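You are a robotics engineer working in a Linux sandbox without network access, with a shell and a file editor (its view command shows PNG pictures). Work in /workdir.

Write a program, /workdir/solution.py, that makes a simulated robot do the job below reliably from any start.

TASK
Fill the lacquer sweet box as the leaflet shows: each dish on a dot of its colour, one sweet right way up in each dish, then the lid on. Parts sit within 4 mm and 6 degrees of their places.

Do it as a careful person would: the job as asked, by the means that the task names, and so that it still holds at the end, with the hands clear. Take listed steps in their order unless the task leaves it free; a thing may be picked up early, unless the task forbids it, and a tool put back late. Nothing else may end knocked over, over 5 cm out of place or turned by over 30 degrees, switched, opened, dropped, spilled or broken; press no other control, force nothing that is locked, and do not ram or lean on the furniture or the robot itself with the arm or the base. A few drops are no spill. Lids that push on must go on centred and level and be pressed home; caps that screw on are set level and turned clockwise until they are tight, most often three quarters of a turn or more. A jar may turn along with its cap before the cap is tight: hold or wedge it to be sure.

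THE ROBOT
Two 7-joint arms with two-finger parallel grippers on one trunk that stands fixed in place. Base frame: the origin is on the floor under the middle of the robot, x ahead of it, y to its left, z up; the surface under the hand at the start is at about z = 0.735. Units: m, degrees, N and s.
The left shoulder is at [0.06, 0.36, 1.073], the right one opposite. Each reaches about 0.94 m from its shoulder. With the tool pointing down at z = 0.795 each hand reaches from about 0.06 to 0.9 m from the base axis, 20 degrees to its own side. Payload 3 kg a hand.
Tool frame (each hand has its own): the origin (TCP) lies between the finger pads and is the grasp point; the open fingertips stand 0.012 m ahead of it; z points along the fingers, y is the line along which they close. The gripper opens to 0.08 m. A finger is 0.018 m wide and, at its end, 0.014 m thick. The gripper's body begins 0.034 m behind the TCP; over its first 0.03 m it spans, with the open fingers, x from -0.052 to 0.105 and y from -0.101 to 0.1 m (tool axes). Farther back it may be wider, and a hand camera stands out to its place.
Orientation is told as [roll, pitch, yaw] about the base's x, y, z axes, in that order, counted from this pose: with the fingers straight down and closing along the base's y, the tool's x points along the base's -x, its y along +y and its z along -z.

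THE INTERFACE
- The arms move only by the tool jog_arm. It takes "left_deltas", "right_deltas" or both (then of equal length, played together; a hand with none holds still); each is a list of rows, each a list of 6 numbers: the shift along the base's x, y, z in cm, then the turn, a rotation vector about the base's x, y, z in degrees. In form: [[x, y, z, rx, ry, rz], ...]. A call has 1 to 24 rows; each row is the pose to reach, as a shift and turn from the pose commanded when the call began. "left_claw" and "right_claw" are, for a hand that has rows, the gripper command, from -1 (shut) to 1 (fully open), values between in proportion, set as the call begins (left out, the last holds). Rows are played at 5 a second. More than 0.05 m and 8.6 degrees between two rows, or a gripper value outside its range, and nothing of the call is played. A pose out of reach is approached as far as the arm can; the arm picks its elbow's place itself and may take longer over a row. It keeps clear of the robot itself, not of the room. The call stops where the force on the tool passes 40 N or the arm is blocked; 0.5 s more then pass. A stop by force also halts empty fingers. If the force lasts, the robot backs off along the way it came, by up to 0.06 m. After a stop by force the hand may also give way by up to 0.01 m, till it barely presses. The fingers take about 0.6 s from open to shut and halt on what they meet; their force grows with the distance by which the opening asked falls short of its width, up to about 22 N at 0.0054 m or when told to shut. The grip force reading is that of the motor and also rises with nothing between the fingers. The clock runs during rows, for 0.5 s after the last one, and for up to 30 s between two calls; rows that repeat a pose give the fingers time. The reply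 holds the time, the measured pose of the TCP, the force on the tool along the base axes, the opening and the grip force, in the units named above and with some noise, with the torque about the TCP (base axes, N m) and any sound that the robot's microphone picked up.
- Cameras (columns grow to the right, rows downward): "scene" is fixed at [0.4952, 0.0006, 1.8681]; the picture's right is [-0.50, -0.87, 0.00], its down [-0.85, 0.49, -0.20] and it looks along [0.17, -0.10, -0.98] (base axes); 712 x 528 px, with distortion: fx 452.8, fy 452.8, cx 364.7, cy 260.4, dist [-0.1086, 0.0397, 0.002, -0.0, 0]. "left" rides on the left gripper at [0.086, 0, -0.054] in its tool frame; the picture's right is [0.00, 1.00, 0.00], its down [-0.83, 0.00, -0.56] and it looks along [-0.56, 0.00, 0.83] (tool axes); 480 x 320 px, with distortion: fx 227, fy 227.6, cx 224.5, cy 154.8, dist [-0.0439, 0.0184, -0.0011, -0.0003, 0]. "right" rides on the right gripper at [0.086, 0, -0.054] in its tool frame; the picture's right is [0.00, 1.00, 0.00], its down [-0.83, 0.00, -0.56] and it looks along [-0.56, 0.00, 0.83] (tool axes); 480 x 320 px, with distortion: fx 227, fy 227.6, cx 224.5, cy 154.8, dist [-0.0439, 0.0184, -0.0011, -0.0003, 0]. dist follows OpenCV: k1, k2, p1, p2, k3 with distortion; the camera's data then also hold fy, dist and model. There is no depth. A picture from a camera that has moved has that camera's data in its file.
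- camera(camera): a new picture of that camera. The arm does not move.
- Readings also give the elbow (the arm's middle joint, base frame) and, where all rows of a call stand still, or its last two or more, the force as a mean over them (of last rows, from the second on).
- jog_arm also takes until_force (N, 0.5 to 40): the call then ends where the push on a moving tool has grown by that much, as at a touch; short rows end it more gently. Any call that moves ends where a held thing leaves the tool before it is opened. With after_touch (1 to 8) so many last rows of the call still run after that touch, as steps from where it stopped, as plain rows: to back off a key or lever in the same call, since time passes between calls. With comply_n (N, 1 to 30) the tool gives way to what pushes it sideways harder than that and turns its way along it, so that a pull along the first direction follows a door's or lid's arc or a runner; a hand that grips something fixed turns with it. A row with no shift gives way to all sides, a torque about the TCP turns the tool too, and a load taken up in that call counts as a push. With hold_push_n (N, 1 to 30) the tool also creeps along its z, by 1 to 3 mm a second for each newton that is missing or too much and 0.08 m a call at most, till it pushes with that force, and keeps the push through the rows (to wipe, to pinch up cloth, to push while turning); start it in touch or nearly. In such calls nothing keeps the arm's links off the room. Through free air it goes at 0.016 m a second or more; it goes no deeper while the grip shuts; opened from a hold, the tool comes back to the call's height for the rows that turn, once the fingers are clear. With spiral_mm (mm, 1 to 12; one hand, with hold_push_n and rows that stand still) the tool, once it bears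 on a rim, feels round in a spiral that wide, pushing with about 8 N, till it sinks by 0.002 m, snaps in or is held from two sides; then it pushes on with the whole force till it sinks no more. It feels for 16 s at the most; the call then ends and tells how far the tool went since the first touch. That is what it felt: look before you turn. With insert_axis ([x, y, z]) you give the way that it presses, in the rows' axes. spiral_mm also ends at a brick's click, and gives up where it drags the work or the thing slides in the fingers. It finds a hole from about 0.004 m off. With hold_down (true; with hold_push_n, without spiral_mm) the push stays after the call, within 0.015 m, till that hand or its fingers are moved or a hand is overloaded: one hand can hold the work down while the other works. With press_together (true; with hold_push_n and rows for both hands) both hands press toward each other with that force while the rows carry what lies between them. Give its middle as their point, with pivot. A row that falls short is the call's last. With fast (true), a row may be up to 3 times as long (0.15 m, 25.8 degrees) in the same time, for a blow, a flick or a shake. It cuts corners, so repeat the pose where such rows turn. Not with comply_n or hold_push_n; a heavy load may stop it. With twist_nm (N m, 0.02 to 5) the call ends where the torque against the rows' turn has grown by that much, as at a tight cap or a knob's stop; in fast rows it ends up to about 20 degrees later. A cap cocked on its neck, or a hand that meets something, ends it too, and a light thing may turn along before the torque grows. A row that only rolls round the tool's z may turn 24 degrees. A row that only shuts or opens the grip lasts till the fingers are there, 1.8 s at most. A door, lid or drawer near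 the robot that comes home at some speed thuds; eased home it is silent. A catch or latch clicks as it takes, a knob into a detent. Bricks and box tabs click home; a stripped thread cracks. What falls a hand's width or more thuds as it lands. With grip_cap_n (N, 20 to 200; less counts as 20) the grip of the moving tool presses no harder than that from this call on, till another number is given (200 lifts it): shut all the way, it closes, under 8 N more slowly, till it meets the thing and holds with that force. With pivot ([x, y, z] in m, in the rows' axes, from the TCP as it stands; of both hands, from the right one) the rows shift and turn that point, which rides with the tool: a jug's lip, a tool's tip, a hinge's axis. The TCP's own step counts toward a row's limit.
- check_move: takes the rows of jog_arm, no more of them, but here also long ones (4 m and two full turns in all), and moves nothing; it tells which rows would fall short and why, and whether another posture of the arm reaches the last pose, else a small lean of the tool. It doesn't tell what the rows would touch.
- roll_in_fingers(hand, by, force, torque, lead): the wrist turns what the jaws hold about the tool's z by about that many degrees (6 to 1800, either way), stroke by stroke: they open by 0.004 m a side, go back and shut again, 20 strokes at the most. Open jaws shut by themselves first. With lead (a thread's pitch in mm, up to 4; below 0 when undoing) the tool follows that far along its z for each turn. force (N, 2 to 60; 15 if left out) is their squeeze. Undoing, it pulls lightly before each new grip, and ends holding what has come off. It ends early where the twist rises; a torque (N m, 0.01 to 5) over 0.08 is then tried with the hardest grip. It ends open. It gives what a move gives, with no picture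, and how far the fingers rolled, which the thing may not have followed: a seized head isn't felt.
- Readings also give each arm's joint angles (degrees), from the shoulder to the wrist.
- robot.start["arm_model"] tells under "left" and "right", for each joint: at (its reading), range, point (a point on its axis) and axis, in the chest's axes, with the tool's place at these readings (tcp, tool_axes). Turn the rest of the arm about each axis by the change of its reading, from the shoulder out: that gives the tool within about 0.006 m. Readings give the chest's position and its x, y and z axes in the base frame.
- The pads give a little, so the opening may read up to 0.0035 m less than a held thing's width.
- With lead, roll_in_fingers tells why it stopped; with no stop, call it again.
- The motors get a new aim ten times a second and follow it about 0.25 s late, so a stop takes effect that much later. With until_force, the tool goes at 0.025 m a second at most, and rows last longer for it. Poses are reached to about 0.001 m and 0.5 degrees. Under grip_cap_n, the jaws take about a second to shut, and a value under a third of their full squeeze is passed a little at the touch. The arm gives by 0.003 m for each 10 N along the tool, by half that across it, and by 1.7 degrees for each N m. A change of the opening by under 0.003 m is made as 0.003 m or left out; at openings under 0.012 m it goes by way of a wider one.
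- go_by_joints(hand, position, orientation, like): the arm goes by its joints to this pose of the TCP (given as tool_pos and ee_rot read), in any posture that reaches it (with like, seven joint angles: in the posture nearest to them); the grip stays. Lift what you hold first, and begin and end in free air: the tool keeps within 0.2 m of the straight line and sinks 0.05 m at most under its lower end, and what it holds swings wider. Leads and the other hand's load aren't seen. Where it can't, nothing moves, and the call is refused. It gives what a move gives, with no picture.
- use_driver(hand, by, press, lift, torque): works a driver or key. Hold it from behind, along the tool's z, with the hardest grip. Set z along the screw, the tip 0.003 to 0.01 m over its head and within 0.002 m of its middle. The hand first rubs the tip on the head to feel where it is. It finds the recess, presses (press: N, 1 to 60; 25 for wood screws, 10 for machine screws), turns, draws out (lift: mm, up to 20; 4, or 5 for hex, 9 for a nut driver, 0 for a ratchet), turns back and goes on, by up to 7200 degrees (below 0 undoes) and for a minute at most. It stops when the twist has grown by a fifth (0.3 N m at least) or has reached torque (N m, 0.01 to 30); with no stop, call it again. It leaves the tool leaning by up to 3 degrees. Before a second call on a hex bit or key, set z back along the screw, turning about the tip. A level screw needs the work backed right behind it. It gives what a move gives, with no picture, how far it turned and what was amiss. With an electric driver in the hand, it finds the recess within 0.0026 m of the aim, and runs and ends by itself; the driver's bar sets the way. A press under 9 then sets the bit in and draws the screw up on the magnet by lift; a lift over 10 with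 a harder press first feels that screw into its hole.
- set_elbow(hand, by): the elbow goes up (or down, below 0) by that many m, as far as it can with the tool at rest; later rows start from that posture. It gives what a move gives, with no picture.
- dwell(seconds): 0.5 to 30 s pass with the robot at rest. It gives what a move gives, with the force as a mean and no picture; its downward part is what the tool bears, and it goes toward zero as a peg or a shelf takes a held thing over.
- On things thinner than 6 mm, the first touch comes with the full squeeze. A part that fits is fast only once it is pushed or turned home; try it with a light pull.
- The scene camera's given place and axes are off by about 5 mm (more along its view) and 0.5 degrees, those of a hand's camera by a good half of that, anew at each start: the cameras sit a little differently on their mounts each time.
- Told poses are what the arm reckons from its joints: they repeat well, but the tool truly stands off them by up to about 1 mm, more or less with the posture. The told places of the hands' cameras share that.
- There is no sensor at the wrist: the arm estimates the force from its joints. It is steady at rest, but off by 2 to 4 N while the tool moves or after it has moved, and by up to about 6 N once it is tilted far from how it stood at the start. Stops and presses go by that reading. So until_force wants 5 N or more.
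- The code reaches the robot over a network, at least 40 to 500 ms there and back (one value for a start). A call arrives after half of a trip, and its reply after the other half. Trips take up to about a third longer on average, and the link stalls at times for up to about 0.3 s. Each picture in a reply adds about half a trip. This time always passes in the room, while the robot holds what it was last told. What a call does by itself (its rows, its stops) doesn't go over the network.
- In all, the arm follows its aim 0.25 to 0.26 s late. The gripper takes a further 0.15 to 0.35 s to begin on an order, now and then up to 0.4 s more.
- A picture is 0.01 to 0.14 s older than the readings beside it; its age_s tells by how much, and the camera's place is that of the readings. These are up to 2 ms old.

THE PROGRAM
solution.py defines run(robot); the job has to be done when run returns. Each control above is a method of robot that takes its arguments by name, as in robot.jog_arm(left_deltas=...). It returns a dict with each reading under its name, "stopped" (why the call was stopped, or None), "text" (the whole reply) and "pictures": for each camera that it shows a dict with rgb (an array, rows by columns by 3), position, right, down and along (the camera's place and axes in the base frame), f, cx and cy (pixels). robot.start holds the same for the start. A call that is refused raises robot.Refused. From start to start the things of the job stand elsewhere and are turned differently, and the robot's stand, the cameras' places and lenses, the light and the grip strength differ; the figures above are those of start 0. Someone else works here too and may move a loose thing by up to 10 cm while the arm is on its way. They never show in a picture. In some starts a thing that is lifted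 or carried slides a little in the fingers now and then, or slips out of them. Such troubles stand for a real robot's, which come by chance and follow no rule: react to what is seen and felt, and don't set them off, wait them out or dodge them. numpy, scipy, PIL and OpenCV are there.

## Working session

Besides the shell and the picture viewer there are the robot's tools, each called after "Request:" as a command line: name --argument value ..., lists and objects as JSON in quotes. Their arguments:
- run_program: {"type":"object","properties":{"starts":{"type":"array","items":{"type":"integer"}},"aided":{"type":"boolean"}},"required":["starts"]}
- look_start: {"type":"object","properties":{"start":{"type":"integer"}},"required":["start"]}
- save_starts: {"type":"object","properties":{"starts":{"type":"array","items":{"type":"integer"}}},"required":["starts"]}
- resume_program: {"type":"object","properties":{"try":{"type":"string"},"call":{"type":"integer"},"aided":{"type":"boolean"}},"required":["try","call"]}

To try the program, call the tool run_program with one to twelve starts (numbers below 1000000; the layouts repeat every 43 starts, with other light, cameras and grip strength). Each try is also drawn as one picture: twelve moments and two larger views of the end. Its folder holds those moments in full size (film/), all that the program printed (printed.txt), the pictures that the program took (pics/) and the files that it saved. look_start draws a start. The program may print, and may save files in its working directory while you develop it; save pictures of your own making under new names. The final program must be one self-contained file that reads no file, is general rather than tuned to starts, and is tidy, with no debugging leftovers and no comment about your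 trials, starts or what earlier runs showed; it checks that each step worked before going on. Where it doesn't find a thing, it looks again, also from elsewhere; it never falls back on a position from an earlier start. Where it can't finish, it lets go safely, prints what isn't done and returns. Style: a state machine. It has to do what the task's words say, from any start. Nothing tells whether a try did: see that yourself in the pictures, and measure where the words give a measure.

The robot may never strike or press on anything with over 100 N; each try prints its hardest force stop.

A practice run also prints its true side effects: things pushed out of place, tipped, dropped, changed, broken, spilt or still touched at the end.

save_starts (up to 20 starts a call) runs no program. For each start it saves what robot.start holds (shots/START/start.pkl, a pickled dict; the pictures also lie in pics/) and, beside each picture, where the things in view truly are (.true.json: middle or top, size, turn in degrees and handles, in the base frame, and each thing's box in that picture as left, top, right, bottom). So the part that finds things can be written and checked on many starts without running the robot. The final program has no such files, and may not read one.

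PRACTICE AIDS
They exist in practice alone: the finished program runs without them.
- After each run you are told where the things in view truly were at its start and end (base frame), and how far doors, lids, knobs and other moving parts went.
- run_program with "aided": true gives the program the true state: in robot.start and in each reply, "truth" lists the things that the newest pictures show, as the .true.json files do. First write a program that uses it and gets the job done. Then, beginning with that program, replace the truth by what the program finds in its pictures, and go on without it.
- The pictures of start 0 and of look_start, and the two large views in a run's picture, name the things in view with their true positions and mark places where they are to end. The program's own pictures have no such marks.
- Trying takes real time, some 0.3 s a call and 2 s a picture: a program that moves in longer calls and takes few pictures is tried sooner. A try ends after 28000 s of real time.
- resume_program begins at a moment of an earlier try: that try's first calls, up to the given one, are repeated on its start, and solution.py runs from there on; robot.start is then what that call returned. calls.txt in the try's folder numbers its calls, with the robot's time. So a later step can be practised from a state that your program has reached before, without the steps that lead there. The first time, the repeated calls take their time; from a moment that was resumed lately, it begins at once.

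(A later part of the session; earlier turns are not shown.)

View /tmp/a.png

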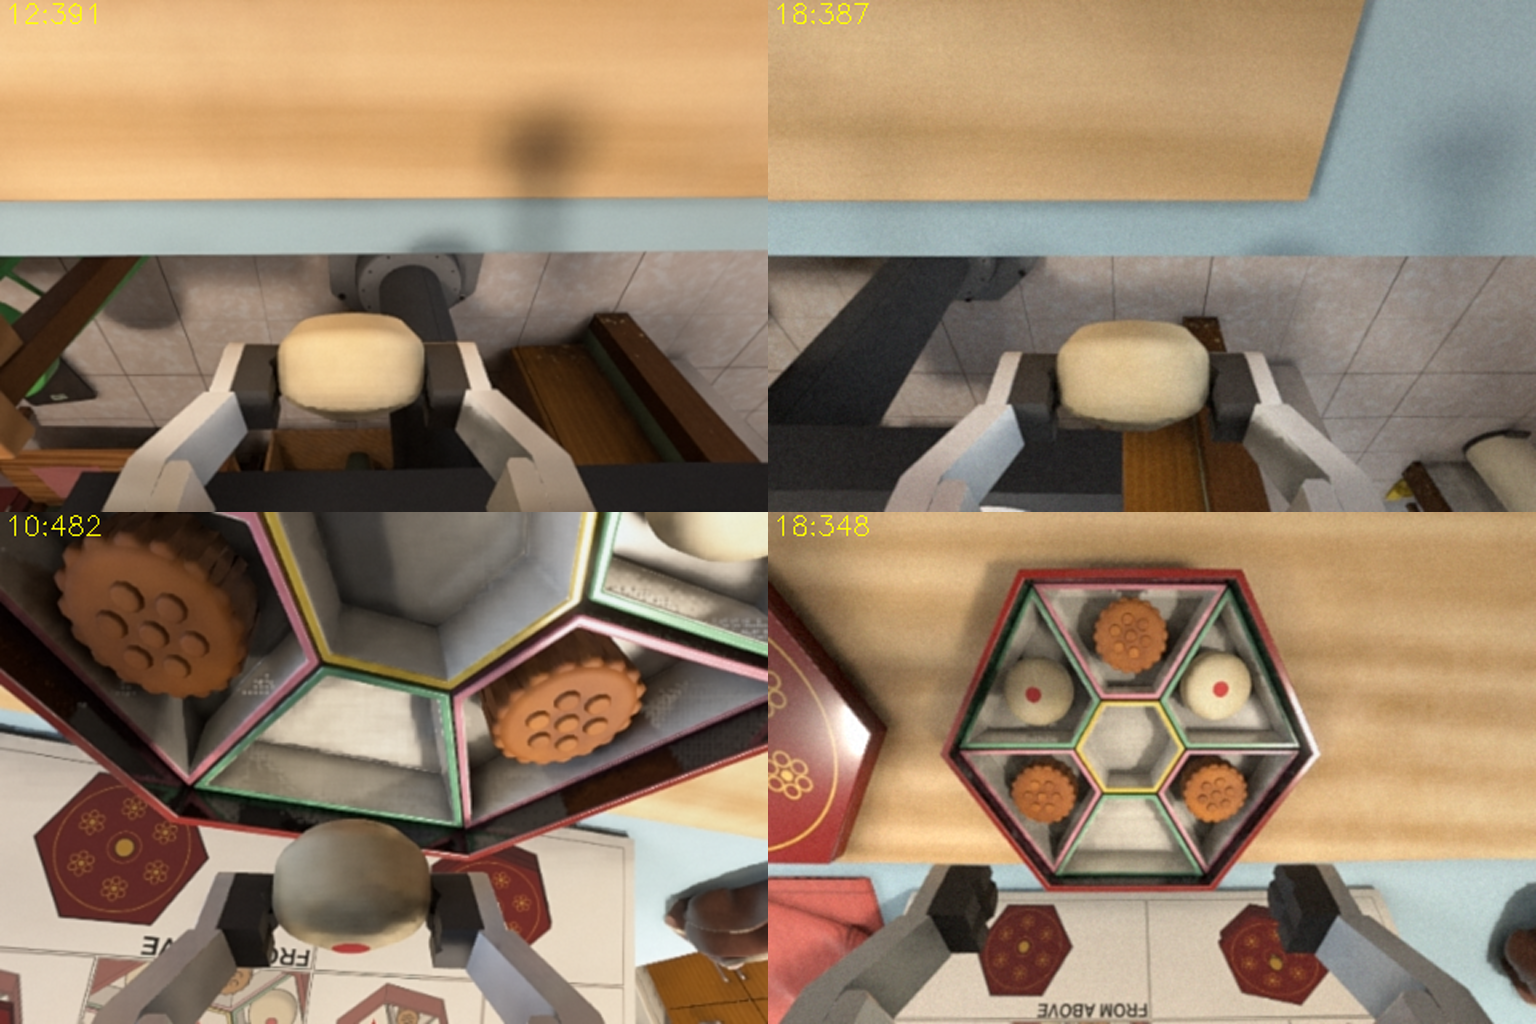

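```bash
cd /workdir; wc -l src/*.py; cat build.sh; cat src/p1.py
```

```text
  152 src/p1.py
  432 src/p2.py
  432 src/p3.py
  402 src/p4.py
 1418 total
#!/bin/bash
cd /workdir
if [ "$1" = final ]; then cat src/p[1-9].py > solution.py; else cat src/p[1-9].py dev/shim.py > solution.py; fi
python -c "import ast;ast.parse(open('/workdir/solution.py').read())" && wc -l solution.py
"""Fill the lacquer sweet box: seven dishes, one sweet in each, then the lid.

Units are metres and degrees, in the base frame. The pose of a thing is that of
the middle of its top face; a fan dish's x axis points to its wide side.
"""
from copy import copy
from dataclasses import dataclass, field, replace
from itertools import product

import cv2
import numpy as np
from scipy.spatial.transform import Rotation

# ---------------------------------------------------------------- the things

TABLE_Z = 0.735
BOARD_Z = 0.747
BOX_FLOOR_Z = 0.753
DISH_FLOOR = 0.003
DOT_RADIUS, DOT_RING, DOT_DEPTH = 0.0122, 0.0679, 0.0393
FAN_RING = 0.0647                   # from the box's middle to a seated fan dish's
SEAT_DEPTH = 0.012                  # from the box's rim down to a seated dish's
BOARD_HALF = np.array([0.17, 0.45])

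DISHES = ("yellow", "pink", "green")
SWEETS = ("mooncake", "pastry", "persimmon")
FILLING = {"pink": "mooncake", "green": "pastry", "yellow": "persimmon"}

HEIGHT = {"board": 0.012, "box": 0.046, "lid": 0.016, "yellow": 0.028, "pink": 0.028,
          "green": 0.028, "mooncake": 0.024, "pastry": 0.025, "persimmon": 0.021}
RADIUS = {"mooncake": 0.0214, "pastry": 0.0219, "persimmon": 0.022}
# Radii of a sweet's upper and lower edge.
ROUNDING = {"mooncake": (0.005, 0.0037), "pastry": (0.0135, 0.0087), "persimmon": (0.01, 0.0087)}
TAPER = {"box": 0.0, "lid": -0.0023, "yellow": 0.0018, "pink": 0.0018, "green": 0.0018}
SYMMETRY = {"board": 180, "box": 120, "lid": 60, "yellow": 60, "pink": 360, "green": 360}
UP = np.array([0.0, 0.0, 1.0])


def heading(angle):
    """Level unit vectors at these angles from the x axis."""
    a = np.radians(angle)
    return np.stack([np.cos(a), np.sin(a), np.zeros_like(a)], -1)


def about(axis, angle):
    return Rotation.from_euler(axis, angle, degrees=True).as_matrix()


def turned(vector):
    return Rotation.from_rotvec(vector).as_matrix()


def wrap(angle, period=360.0, middle=0.0):
    return (angle - middle + period / 2) % period - period / 2 + middle


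def unit(v):
    return v / (np.linalg.norm(v, axis=-1, keepdims=True) + 1e-12)


def apart(a, b):
    """Level distance between two points."""
    return float(np.hypot(a[0] - b[0], a[1] - b[1]))


def at_height(point, z):
    return np.array([point[0], point[1], z])


class Polygon:
    """A convex outline, given by the direction and the distance of each side."""

    def __init__(self, angles, distances, wall=0.0):
        self.angles = np.array(angles, float)
        self.normals = heading(self.angles)
        self.distances = np.array(distances, float)
        self.wall = wall

    def corners(self, inset=0.0, z=0.0):
        """Corner k is where side k begins."""
        n, d = self.normals[:, :2], self.distances - inset
        return np.array([[*np.linalg.solve([n[k - 1], n[k]], [d[k - 1], d[k]]), z]
                         for k in range(len(d))])

    def outside(self, points):
        """How far the points lie beyond the outline; negative within it."""
        return (points @ self.normals.T - self.distances).max(-1)


SIX = np.arange(6) * 60.0
FAN = Polygon([0, 120, 180, 240], [0.03215, 0.03155, 0.03215, 0.03155], 0.00265)
SHAPE = {"pink": FAN, "green": FAN,
         "yellow": Polygon(SIX, [0.0304] * 6, 0.0026),
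         "box": Polygon(SIX, [0.10255] * 6, 0.0047),
         "lid": Polygon(SIX, [0.1072] * 6),
         "board": Polygon([0, 90, 180, 270], np.tile(BOARD_HALF, 2))}


@dataclass(eq=False)
class Thing:
    kind: str
    top: np.ndarray
    axes: np.ndarray = field(default_factory=lambda: np.eye(3))
    match: float = 0.0      # share of the outline in view that a picture confirmed
    shown: float = 0.0      # share of the outline that was in view
    evidence: float = 0.0   # number of outline points confirmed

    @property
    def yaw(self):
        return float(np.degrees(np.arctan2(self.axes[1, 0], self.axes[0, 0])))

    @property
    def tilt(self):
        return float(np.degrees(np.arccos(min(1.0, self.axes[2, 2]))))

    @property
    def middle(self):
        return self.top - self.axes[:, 2] * HEIGHT[self.kind] / 2

    @property
    def foot(self):
        return self.top - self.axes[:, 2] * HEIGHT[self.kind]

    def to_base(self, points):
        return self.top + np.asarray(points) @ self.axes.T

    def to_own(self, points):
        return (np.asarray(points) - self.top) @ self.axes

    def outside(self, points):
        """Level distance of the points from the thing; negative over it."""
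        points = np.asarray(points)
        if self.kind in SWEETS:
            return np.linalg.norm((points - self.middle)[..., :2], axis=-1) - RADIUS[self.kind]
        return SHAPE[self.kind].outside((points - self.top) @ about("z", self.yaw))

    def hull(self):
        """Points whose convex hull holds the thing."""
        ring = (RADIUS[self.kind] * heading(np.arange(0, 360, 30)) if self.kind in SWEETS
                else SHAPE[self.kind].corners())
        return self.to_base(np.vstack([ring, ring - UP * HEIGHT[self.kind]]))


def standing(kind, point, yaw=0.0, support=BOARD_Z):
    return Thing(kind, at_height(point, support + HEIGHT[kind]), about("z", yaw))


# Colour and place of the dot in each slot of the box, whose x axis points to a green one.
DOTS = [("yellow", np.zeros(3))] + [(("green", "pink")[k % 2], DOT_RING * heading(SIX[k])) for k in range(6)]
# The seated dishes, in the box's frame.
SEATS = [Thing(colour, at_height(place * FAN_RING / DOT_RING, -SEAT_DEPTH), about("z", SIX[slot - 1]))
         for slot, (colour, place) in enumerate(DOTS)]
```

```bash
cd /workdir; cat src/p2.py
```

```text
# ---------------------------------------------------------------- pictures

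# A picture is split into three planes: tint (green against magenta, blind to
# wood, white and black), warmth (red against blue, blind to shade) and light.
TINT, WARMTH, LIGHT = np.eye(3)
ANY_CONTRAST = np.zeros(3)
COLOUR = {"yellow": TINT, "green": TINT, "pink": -TINT, "box": -TINT, "lid": -TINT}


class View:
    """A hand camera's picture with the pose of the tool that carried it."""

    def __init__(self, picture, tcp, tool, opening, mount):
        rgb = np.asarray(picture["rgb"], np.float32)
        red, green, blue = rgb[..., 0], rgb[..., 1], rgb[..., 2]
        total = red + green + blue
        self.planes = np.dstack([green - 0.55 * red - 0.45 * blue,
                                 200 * (red - blue) / (total + 30), total / 10])
        self.focus = np.array([picture["f"], picture.get("fy", picture["f"])])
        self.centre = np.array([picture["cx"], picture["cy"]])
        self.distortion = picture.get("dist", [0.0] * 5)[:4]
        self.tcp, self.tool = tcp, tool
        self.set_mount(*mount)
        self.clear = np.ones(total.shape, np.float32)
        for side in (-1, 1):
            pad = product((-0.012, 0.012), (-0.003, 0.018), (-0.012, 0.016))
            shank = [*product((-0.012, 0.012), (-0.003, 0.018), (-0.006,)),
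                     *product((-0.016, 0.016), (0.012, 0.055), (-0.045,))]
            for block in (list(pad), shank):
                self.hide(tcp + ((np.array(block) + [0, opening / 2, 0]) * [1, side, 1]) @ tool.T)

    def set_mount(self, place, axes):
        self.eye, self.axes = self.tcp + self.tool @ place, self.tool @ axes

    def project(self, points):
        q = (points - self.eye) @ self.axes
        xy = np.clip(q[..., :2] / np.maximum(q[..., 2:], 1e-3), -2.5, 2.5)
        x, y = xy[..., 0], xy[..., 1]
        k1, k2, p1, p2 = self.distortion
        r = x * x + y * y
        gain = 1 + k1 * r + k2 * r * r
        bent = np.stack([x * gain + 2 * p1 * x * y + p2 * (r + 2 * x * x),
                         y * gain + 2 * p2 * x * y + p1 * (r + 2 * y * y)], -1)
        return bent * self.focus + self.centre

    def hide(self, points):
        """Leave out the part of the picture that lies behind these points' hull."""
        cv2.fillConvexPoly(self.clear, cv2.convexHull(self.project(points).astype(np.int32)), 0)

    def without(self, things):
        """This picture, less what these things cover."""
        view = copy(self)
        view.clear = self.clear.copy()
        for thing in things:
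            view.hide(thing.hull())
        return view

    def read(self, pixels):
        """The planes at a grid of pixels, and whether each pixel is in plain view."""
        u, v = np.moveaxis(pixels.astype(np.float32), -1, 0)
        return (cv2.remap(self.planes, u, v, cv2.INTER_LINEAR),
                cv2.remap(self.clear, u, v, cv2.INTER_LINEAR) > 0.99)

    def find_edges(self, points, along, outward, colour, reach):
        """Look across each outline point for the step in colour that belongs to it."""
        pixels = self.project(points)
        tangent = unit(self.project(points + 2e-4 * along) - pixels)
        normal = tangent[:, ::-1] * [1, -1]
        normal *= np.sign(((self.project(points + 2e-4 * outward) - pixels) * normal).sum(1))[:, None]
        offsets = np.arange(-reach - 2, reach + 2.1, 0.5)
        lines = pixels[:, None] + offsets[:, None] * normal[:, None]
        profile, clear = self.read(lines)
        for side in (-1, 1):
            profile += self.read(lines + side * tangent[:, None])[0]
        steps = (profile[:, :-2] - profile[:, 2:]) / 3
        strength = np.where(colour.any(1)[:, None], (steps * colour[:, None]).sum(2),
                            np.linalg.norm(steps, axis=2))
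        strength = cv2.GaussianBlur(strength, (7, 1), 1.0)
        offsets = offsets[1:-1]
        nearness = 1 - 0.3 * (offsets / (reach + 1)) ** 2
        best = np.argmax((strength * nearness)[:, 2:-2], 1) + 2
        before, peak, after = (strength[np.arange(len(best)), best + k] for k in (-1, 0, 1))
        shift = offsets[best] + 0.25 * (before - after) / np.minimum(before - 2 * peak + after, -1e-6)
        clear = clear.all(1)
        found = clear & (peak > 2.0) & (peak >= before) & (peak >= after)
        return pixels + shift[:, None] * normal, normal, found, clear


# An outline is an array of rows: point, direction along the edge, direction out
# of the coloured side, and the colour of that side.

def line(start, end, outward, colour, spacing):
    count = max(4, int(np.linalg.norm(end - start) / spacing))
    points = start + np.linspace(0.08, 0.92, count)[:, None] * (end - start)
    return np.hstack([points, np.tile([*unit(end - start), *outward, *colour], (count, 1))])


def circle(middle, radius, colour, count=20):
    angles = np.arange(count) * 360 / count
    return np.hstack([middle + radius * heading(angles), heading(angles + 90), heading(angles),
                      np.tile(colour, (count, 1))])


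def walls_outline(kind, eye):
    shape, colour, height = SHAPE[kind], COLOUR[kind], HEIGHT[kind]
    spacing = 0.002 if kind in DISHES else 0.004
    rim, inner = shape.corners(), shape.corners(shape.wall)
    foot = shape.corners(TAPER[kind], -height)
    slope = (shape.normals @ eye - shape.distances) / max(eye[2], 0.01)
    hidden = slope < TAPER[kind] / height + 0.02
    rows = []
    for k, normal in enumerate(shape.normals):
        j = (k + 1) % len(rim)
        if shape.wall:
            rows.append(line(inner[k], inner[j], -normal, colour, spacing))
        if hidden[k]:
            rows.append(line(rim[k], rim[j], normal, colour, spacing))
        elif slope[k] > 0.3 and kind != "box":
            rows.append(line(foot[k], foot[j], normal, colour, spacing))
            for corner, other, neighbour in ((k, j, k - 1), (j, k, j)):
                if hidden[neighbour]:
                    rows.append(line(foot[corner], rim[corner], unit(rim[corner] - rim[other]),
                                     colour, spacing))
    return rows


def across(sight, count):
    """A ring of unit vectors square to a line of sight."""
    toward = unit(sight)
    first = unit(np.cross(toward, [1.0, 0.01, 0.0]))
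    return heading(np.arange(count) * 360 / count) @ [first, np.cross(toward, first), toward]


def sweet_outline(kind, eye):
    radius, half = RADIUS[kind], HEIGHT[kind] / 2
    sight = eye + half * UP
    toward, round_about = unit(sight), across(sight, 48)
    outward = unit(round_about + toward * radius / np.linalg.norm(sight))
    rounding = np.where(outward[:, 2:] > 0, *ROUNDING[kind])
    points = ((radius - rounding) * unit(outward * [1, 1, 0]) + rounding * outward
              + ((half - rounding) * np.sign(outward[:, 2:]) - half) * UP)
    colour = ANY_CONTRAST if kind == "pastry" else WARMTH - 0.5 * TINT
    rows = [np.hstack([points, np.cross(toward, round_about), outward, np.tile(colour, (48, 1))])]
    if kind == "pastry":
        rows.append(circle(0.0006 * UP, 0.0046, -TINT, 32))
    return rows


def contents_outline(eye, filled):
    """The box's dots, or in the filled slots the dishes' rims, as far as an eye sees them."""
    rows = []
    for slot, (seat, (colour, place)) in enumerate(zip(SEATS, DOTS)):
        if slot in filled:
            shape = SHAPE[colour]
            corners = seat.to_base(shape.corners(shape.wall))
            rows += [line(corners[k], corners[(k + 1) % len(corners)], -seat.axes @ normal, COLOUR[colour], 0.004)
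                     for k, normal in enumerate(shape.normals)]
        else:
            rows.append(circle(place - DOT_DEPTH * UP, DOT_RADIUS, COLOUR[colour]))
    rows = np.vstack(rows)
    points = rows[:, :3]
    rays = (eye - points) / (eye - points)[:, 2:]
    seen = SHAPE["box"].outside(points - rays * points[:, 2:]) < -SHAPE["box"].wall
    for slot in filled:
        seen &= (points[:, 2] > -DOT_DEPTH) | (SEATS[slot].outside(points + rays * (DOT_DEPTH - SEAT_DEPTH)) > 0)
    return rows[seen]


def outline(kind, eye, filled=()):
    """The edges that a thing shows to an eye, in the thing's own frame."""
    if kind in SWEETS:
        return np.vstack(sweet_outline(kind, eye))
    if kind == "board":
        corners = SHAPE[kind].corners()
        return np.vstack([line(corners[k], corners[(k + 1) % 4], normal, WARMTH, 0.01)
                          for k, normal in enumerate(SHAPE[kind].normals)])
    rows = walls_outline(kind, eye)
    if kind == "lid":
        rows += [circle(np.zeros(3), 0.0968, TINT, 72), circle(np.zeros(3), 0.0948, -TINT, 72)]
        rows += [circle(0.062 * heading(angle), 0.0043, TINT, 10) for angle in SIX]
    if kind == "box":
        rows.append(contents_outline(eye, filled))
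    return np.vstack(rows)


# How far a fit may move a pose: x, y, z, and the turns about them in radians.
LEVEL = np.array([0.05, 0.05, 0.0, 0.0, 0.0, 0.5])
LOOSE = np.array([0.05, 0.05, 0.01, 0.15, 0.15, 0.5])
UPRIGHT = np.array([0.05, 0.05, 0.005, 0.0, 0.0, 0.5])
ROUND = np.array([0.05, 0.05, 0.0003, 0.0, 0.0, 0.0])
SEATED = np.array([0.001, 0.001, 0.0, 0.0, 0.0, 0.02])
GRIPPED = np.array([0.003, 0.003, 0.0003, 0.0, 0.0, 0.05])
HANGING = np.array([0.002, 0.002, 0.004, 0.0, 0.0, 0.0])
FIXED = np.zeros(6)
MOUNT = np.array([0.005, 0.005, 0.005, 0.01, 0.01, 0.01])
BLUR = 0.3      # pixels by which blur may widen all coloured areas


def fit(thing, views, slack=LEVEL, reaches=(6, 4, 2, 2), filled=(), mount=None, depth=1.0):
    """Fit a thing's outline, down to a depth under its top, to pictures.

    With a mount, fit the camera's mount too and return both.
    """
    slack = np.r_[slack, np.zeros(6) if mount is None else MOUNT, BLUR]
    free = np.flatnonzero(slack)

    def posed(x):
        new_mount = mount and (mount[0] + x[6:9], turned(x[9:12]) @ mount[1])
        for view in views if mount else ():
            view.set_mount(*new_mount)
        return Thing(thing.kind, thing.top + x[:3], turned(x[3:6]) @ thing.axes), new_mount

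    def misses(x):
        guess = posed(x)[0]
        return np.concatenate([((view.project(guess.to_base(points)) - edge) * normal).sum(1)
                               for view, points, edge, normal in pairs]) + x[12]

    x = np.zeros(13)
    for reach in reaches:
        guess, pairs, in_view, total = posed(x)[0], [], 0, 0
        for view in views:
            rows = outline(thing.kind, guess.to_own(view.eye), filled)
            rows = rows[rows[:, 2] > -depth]
            edge, normal, found, clear = view.find_edges(
                guess.to_base(rows[:, :3]), rows[:, 3:6] @ guess.axes.T,
                rows[:, 6:9] @ guess.axes.T, rows[:, 9:], reach)
            pairs.append((view, rows[found, :3], edge[found], normal[found]))
            in_view, total = in_view + clear.sum(), total + len(rows)
        for _ in range(4):
            miss = misses(x)
            slopes = np.stack([(misses(x + 1e-6 * np.eye(13)[k]) - miss) / 1e-6 for k in free], 1)
            weighted = slopes.T / (1 + (miss / max(0.5, reach / 3)) ** 2)
            prior = slack[free] ** -2.0
            x[free] -= np.linalg.solve(weighted @ slopes + np.diag(prior), weighted @ miss + prior * x[free])
    miss = misses(x)
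    result, new_mount = posed(x)
    result.match = float((np.abs(miss) < (1.6 if thing.kind in SWEETS else 1.0)).sum() / max(in_view, 1))
    result.shown = in_view / total
    result.evidence = result.match * in_view
    return (result, new_mount) if mount else result


# ---------------------------------------------------------------- finding things

class Plan:
    """Pictures laid onto a level plane, as a map of square cells."""

    def __init__(self, views, middle, half, z, cell):
        self.cell = cell
        x, y = (middle[k] + np.arange(-half[k], half[k], cell) for k in (0, 1))
        self.points = np.stack([*np.meshgrid(x, y, indexing="ij"), np.full((len(x), len(y)), z)], -1)
        self.planes = np.zeros(self.points.shape, np.float32)
        self.clear = np.zeros(self.points.shape[:2], bool)
        for view in views:
            planes, clear = view.read(view.project(self.points))
            self.planes[clear] = planes[clear]
            self.clear |= clear
        self.tint, self.warmth, self.light = np.moveaxis(self.planes, -1, 0)

    def stencil(self, half):
        """Offsets of the cells of a square stencil from its middle."""
        steps = np.arange(-int(half / self.cell), int(half / self.cell) + 1) * self.cell
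        return np.stack([*np.meshgrid(steps, steps, indexing="ij"), np.zeros((len(steps),) * 2)], -1)

    def contrast(self, values, plus, minus):
        """Mean of the values under one mask less their mean under another, at each cell."""
        kernel = (plus / plus.sum() - minus / minus.sum()).astype(np.float32)
        return cv2.filter2D((values * self.clear).astype(np.float32), -1, kernel,
                            borderType=cv2.BORDER_CONSTANT)

    def peaks(self, score, least, spacing, most):
        score = score.copy()
        for _ in range(most):
            cell = np.unravel_index(np.argmax(score), score.shape)
            if score[cell] < least:
                return
            yield cell
            score[np.linalg.norm(self.points - self.points[cell], axis=-1) < spacing] = -np.inf

    def match_shape(self, kind, values, plus, minus, yaws, least, most):
        """Poses where the values are high in one band round the outline and low in another."""
        shape = SHAPE[kind]
        size = np.linalg.norm(shape.corners(), axis=1).max()
        offsets = self.stencil(size + max(minus[1], 0) + self.cell)
        scores = []
        for yaw in yaws:
            beyond = shape.outside(offsets @ about("z", yaw))
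            scores.append(self.contrast(values, *((beyond >= low) & (beyond <= high)
                                                  for low, high in (plus, minus))))
        scores = np.array(scores)
        return [Thing(kind, self.points[cell], about("z", yaws[scores[:, cell[0], cell[1]].argmax()]))
                for cell in self.peaks(scores.max(0), least, 0.7 * size, most)]


def confirmed(things, least):
    """The things that their pictures bear out, best first, one to a place."""
    kept = []
    for thing in sorted(things, key=lambda t: -t.evidence):
        if (thing.match > least and thing.shown > 0.45
                and all(other.outside(thing.middle) > 0.008 for other in kept)):
            kept.append(thing)
    return kept


def search_plan(view, z, cell):
    """A plan of the part of a level plane that a picture shows best."""
    ahead = view.axes[:, 2] * (z - view.eye[2]) / min(view.axes[2, 2], -0.3)
    half = np.clip(1.1 * np.linalg.norm(ahead), 0.18, 0.45)
    return Plan([view], view.eye + ahead, (half, half), z, cell)


def find_box(view, slack, filled, former=None):
    """The box by its red rim; its former pose, or else its dots, tell which way round it is."""
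    plan = search_plan(view, BOARD_Z + HEIGHT["box"], 0.003)
    guesses = plan.match_shape("box", np.clip(-plan.tint / 30, 0, 1), (-0.005, 0.0), (-0.02, -0.01),
                               np.arange(-30, 30, 4.0), 0.2, 2)
    fits = []
    for guess in guesses:
        rim = fit(guess, [view], reaches=(8, 5, 3), depth=0.003)
        yaws = (wrap(rim.yaw, 60, former.yaw),) if former else (rim.yaw, rim.yaw + 60)
        fits += [fit(standing("box", rim.top, yaw), [view], slack, filled=filled) for yaw in yaws]
    return [standing("box", box.top, box.yaw) for box in confirmed(fits, 0.4)[:1]]


def find_lid(view, support=BOARD_Z):
    plan = search_plan(view, support + HEIGHT["lid"], 0.004)
    guesses = plan.match_shape("lid", np.clip(-plan.tint / 25, 0, 1), (-0.04, 0.0), (0.008, 0.02),
                               np.arange(-30, 30, 5.0), 0.35, 2)
    return confirmed([fit(guess, [view], reaches=(12, 8, 4, 2, 2)) for guess in guesses], 0.38)[:1]


def find_board(views, near):
    plan = Plan(views, near, (0.45, 0.75), BOARD_Z, 0.01)
    guess = plan.match_shape("board", np.clip(plan.warmth / 20, 0, 1), (-0.03, 0.0), (0.005, 0.03),
                             np.arange(-30, 31, 2.0), -np.inf, 1)[0]
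    return fit(guess, views, reaches=(14, 8, 4, 3))


def find_dishes(view, kinds=DISHES, slack=LEVEL, support=BOARD_Z):
    plan = search_plan(view, support + HEIGHT["pink"], 0.002)
    guesses = []
    for kind in kinds:
        values = np.clip(plan.planes @ COLOUR[kind] / 16, -0.3, 1)
        guesses += plan.match_shape(kind, values, (-0.003, 0.0), (-0.011, -0.006),
                                    np.arange(0, SYMMETRY[kind], 6.0), 0.15, 6)
    fits = [fit(guess, [view], slack) for guess in guesses]
    return confirmed([dish for dish in fits if dish.shown > 0.65], 0.55)


def sweet_kind(middle, view):
    """Tell by its colours which sweet, if any, lies at this place."""
    points = middle + np.sqrt(np.linspace(0.01, 1, 16))[:, None, None] * 0.016 * across(view.eye - middle, 32)
    planes, clear = view.read(view.project(points))
    if clear.mean() < 0.8:
        return None
    tint, warmth, light = planes[clear].T
    hue = tint / (light + 3)
    if 6 < np.median(warmth) < 36 and -0.1 < np.median(hue) < 0.35 and np.percentile(hue, 2) < -0.3:
        return "pastry"
    if np.median(warmth) > 42 and -0.8 < np.median(hue) < -0.1:
        calyx = (np.percentile(hue, 95) - np.median(hue)
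                 - np.percentile(warmth, 5) / np.percentile(warmth, 70))
        return "persimmon" if calyx > -0.62 else "mooncake"
    return None


def resting_poses(kind, point, board):
    """How a sweet may lie near a point: on the board, aslant on its edge, or on the table."""
    shape = SHAPE["board"]
    beyond = shape.normals @ board.to_own(point) - shape.distances
    overhang, outward = beyond.max(), board.axes @ shape.normals[beyond.argmax()]
    poses = []
    if overhang < 0.012:
        poses.append(standing(kind, point))
    if -0.004 < overhang < 0.03:
        axes = turned(np.cross(UP, outward) * np.arctan2(0.007, np.clip(overhang, 0.009, 0.019)))
        middle = at_height(point, TABLE_Z + 0.007 + HEIGHT[kind] / 2)
        poses.append(Thing(kind, middle + axes[:, 2] * HEIGHT[kind] / 2, axes))
    if overhang > 0.012:
        poses.append(standing(kind, point, support=TABLE_Z))
    return poses


def mark_of(sweet):
    """The point that a sweet is found by: a pastry's red dot, or else its middle."""
    return sweet.top if sweet.kind == "pastry" else sweet.middle


def fit_sweet(kind, point, views, board, slack=ROUND):
    """The sweet whose mark shows at this point in the last picture."""
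    fits, eye = [], views[-1].eye
    for pose in resting_poses(kind, point, board):
        mark = mark_of(pose)
        pose.top += eye + (point - eye) * (mark[2] - eye[2]) / (point[2] - eye[2]) - mark
        fits.append(fit(pose, views, slack, (10, 6, 3, 2)))

    def merit(sweet):
        overhang = board.outside(sweet.middle)
        low, high = ((0.003, 0.022) if sweet.tilt > 5 else
                     (-1.0, 0.003) if sweet.top[2] - HEIGHT[kind] > TABLE_Z + 0.006 else (0.017, 1.0))
        return sweet.match - 50 * max(low - overhang, overhang - high, 0.0)

    return max(fits, key=merit)


def find_sweets(view, board, slack=ROUND):
    plan = search_plan(view, BOARD_Z + 0.012, 0.002)
    radius = np.linalg.norm(plan.stencil(0.038), axis=-1)
    hue = plan.tint / (plan.light + 3)
    orange = np.clip((plan.warmth - 12 * hue - 42) / 12, 0, 1) * (hue > -0.9) * (hue < 0.1)
    score = plan.contrast(orange, radius < 0.02, (radius > 0.03) & (radius < 0.038))
    marks = [("persimmon", plan.points[cell]) for cell in plan.peaks(score, 0.25, 0.035, 12)]
    plan = search_plan(view, BOARD_Z + HEIGHT["pastry"], 0.0015)
    radius = np.linalg.norm(plan.stencil(0.015), axis=-1)
    ring = (radius > 0.009) & (radius < 0.015)
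    red = np.clip(-plan.tint / (plan.light + 3), 0, 1)
    score = plan.contrast(red, radius < 0.004, ring)
    score -= 4 * cv2.filter2D(red, -1, ring.astype(np.float32) / ring.sum())
    marks += [("pastry", plan.points[cell]) for cell in plan.peaks(score, 0.3, 0.035, 8)]
    found = []
    for guess, point in marks:
        if apart(point, view.eye) > 1.25 * (view.eye[2] - point[2]):
            continue
        sweet = fit_sweet(guess, point, [view], board, slack)
        kind = sweet_kind(sweet.middle, view)
        if kind == "mooncake" and guess == "persimmon":
            found.append(fit_sweet(kind, sweet.middle, [view], board, slack))
        elif kind == guess:
            found.append(sweet)
    return confirmed(found, 0.45)
```

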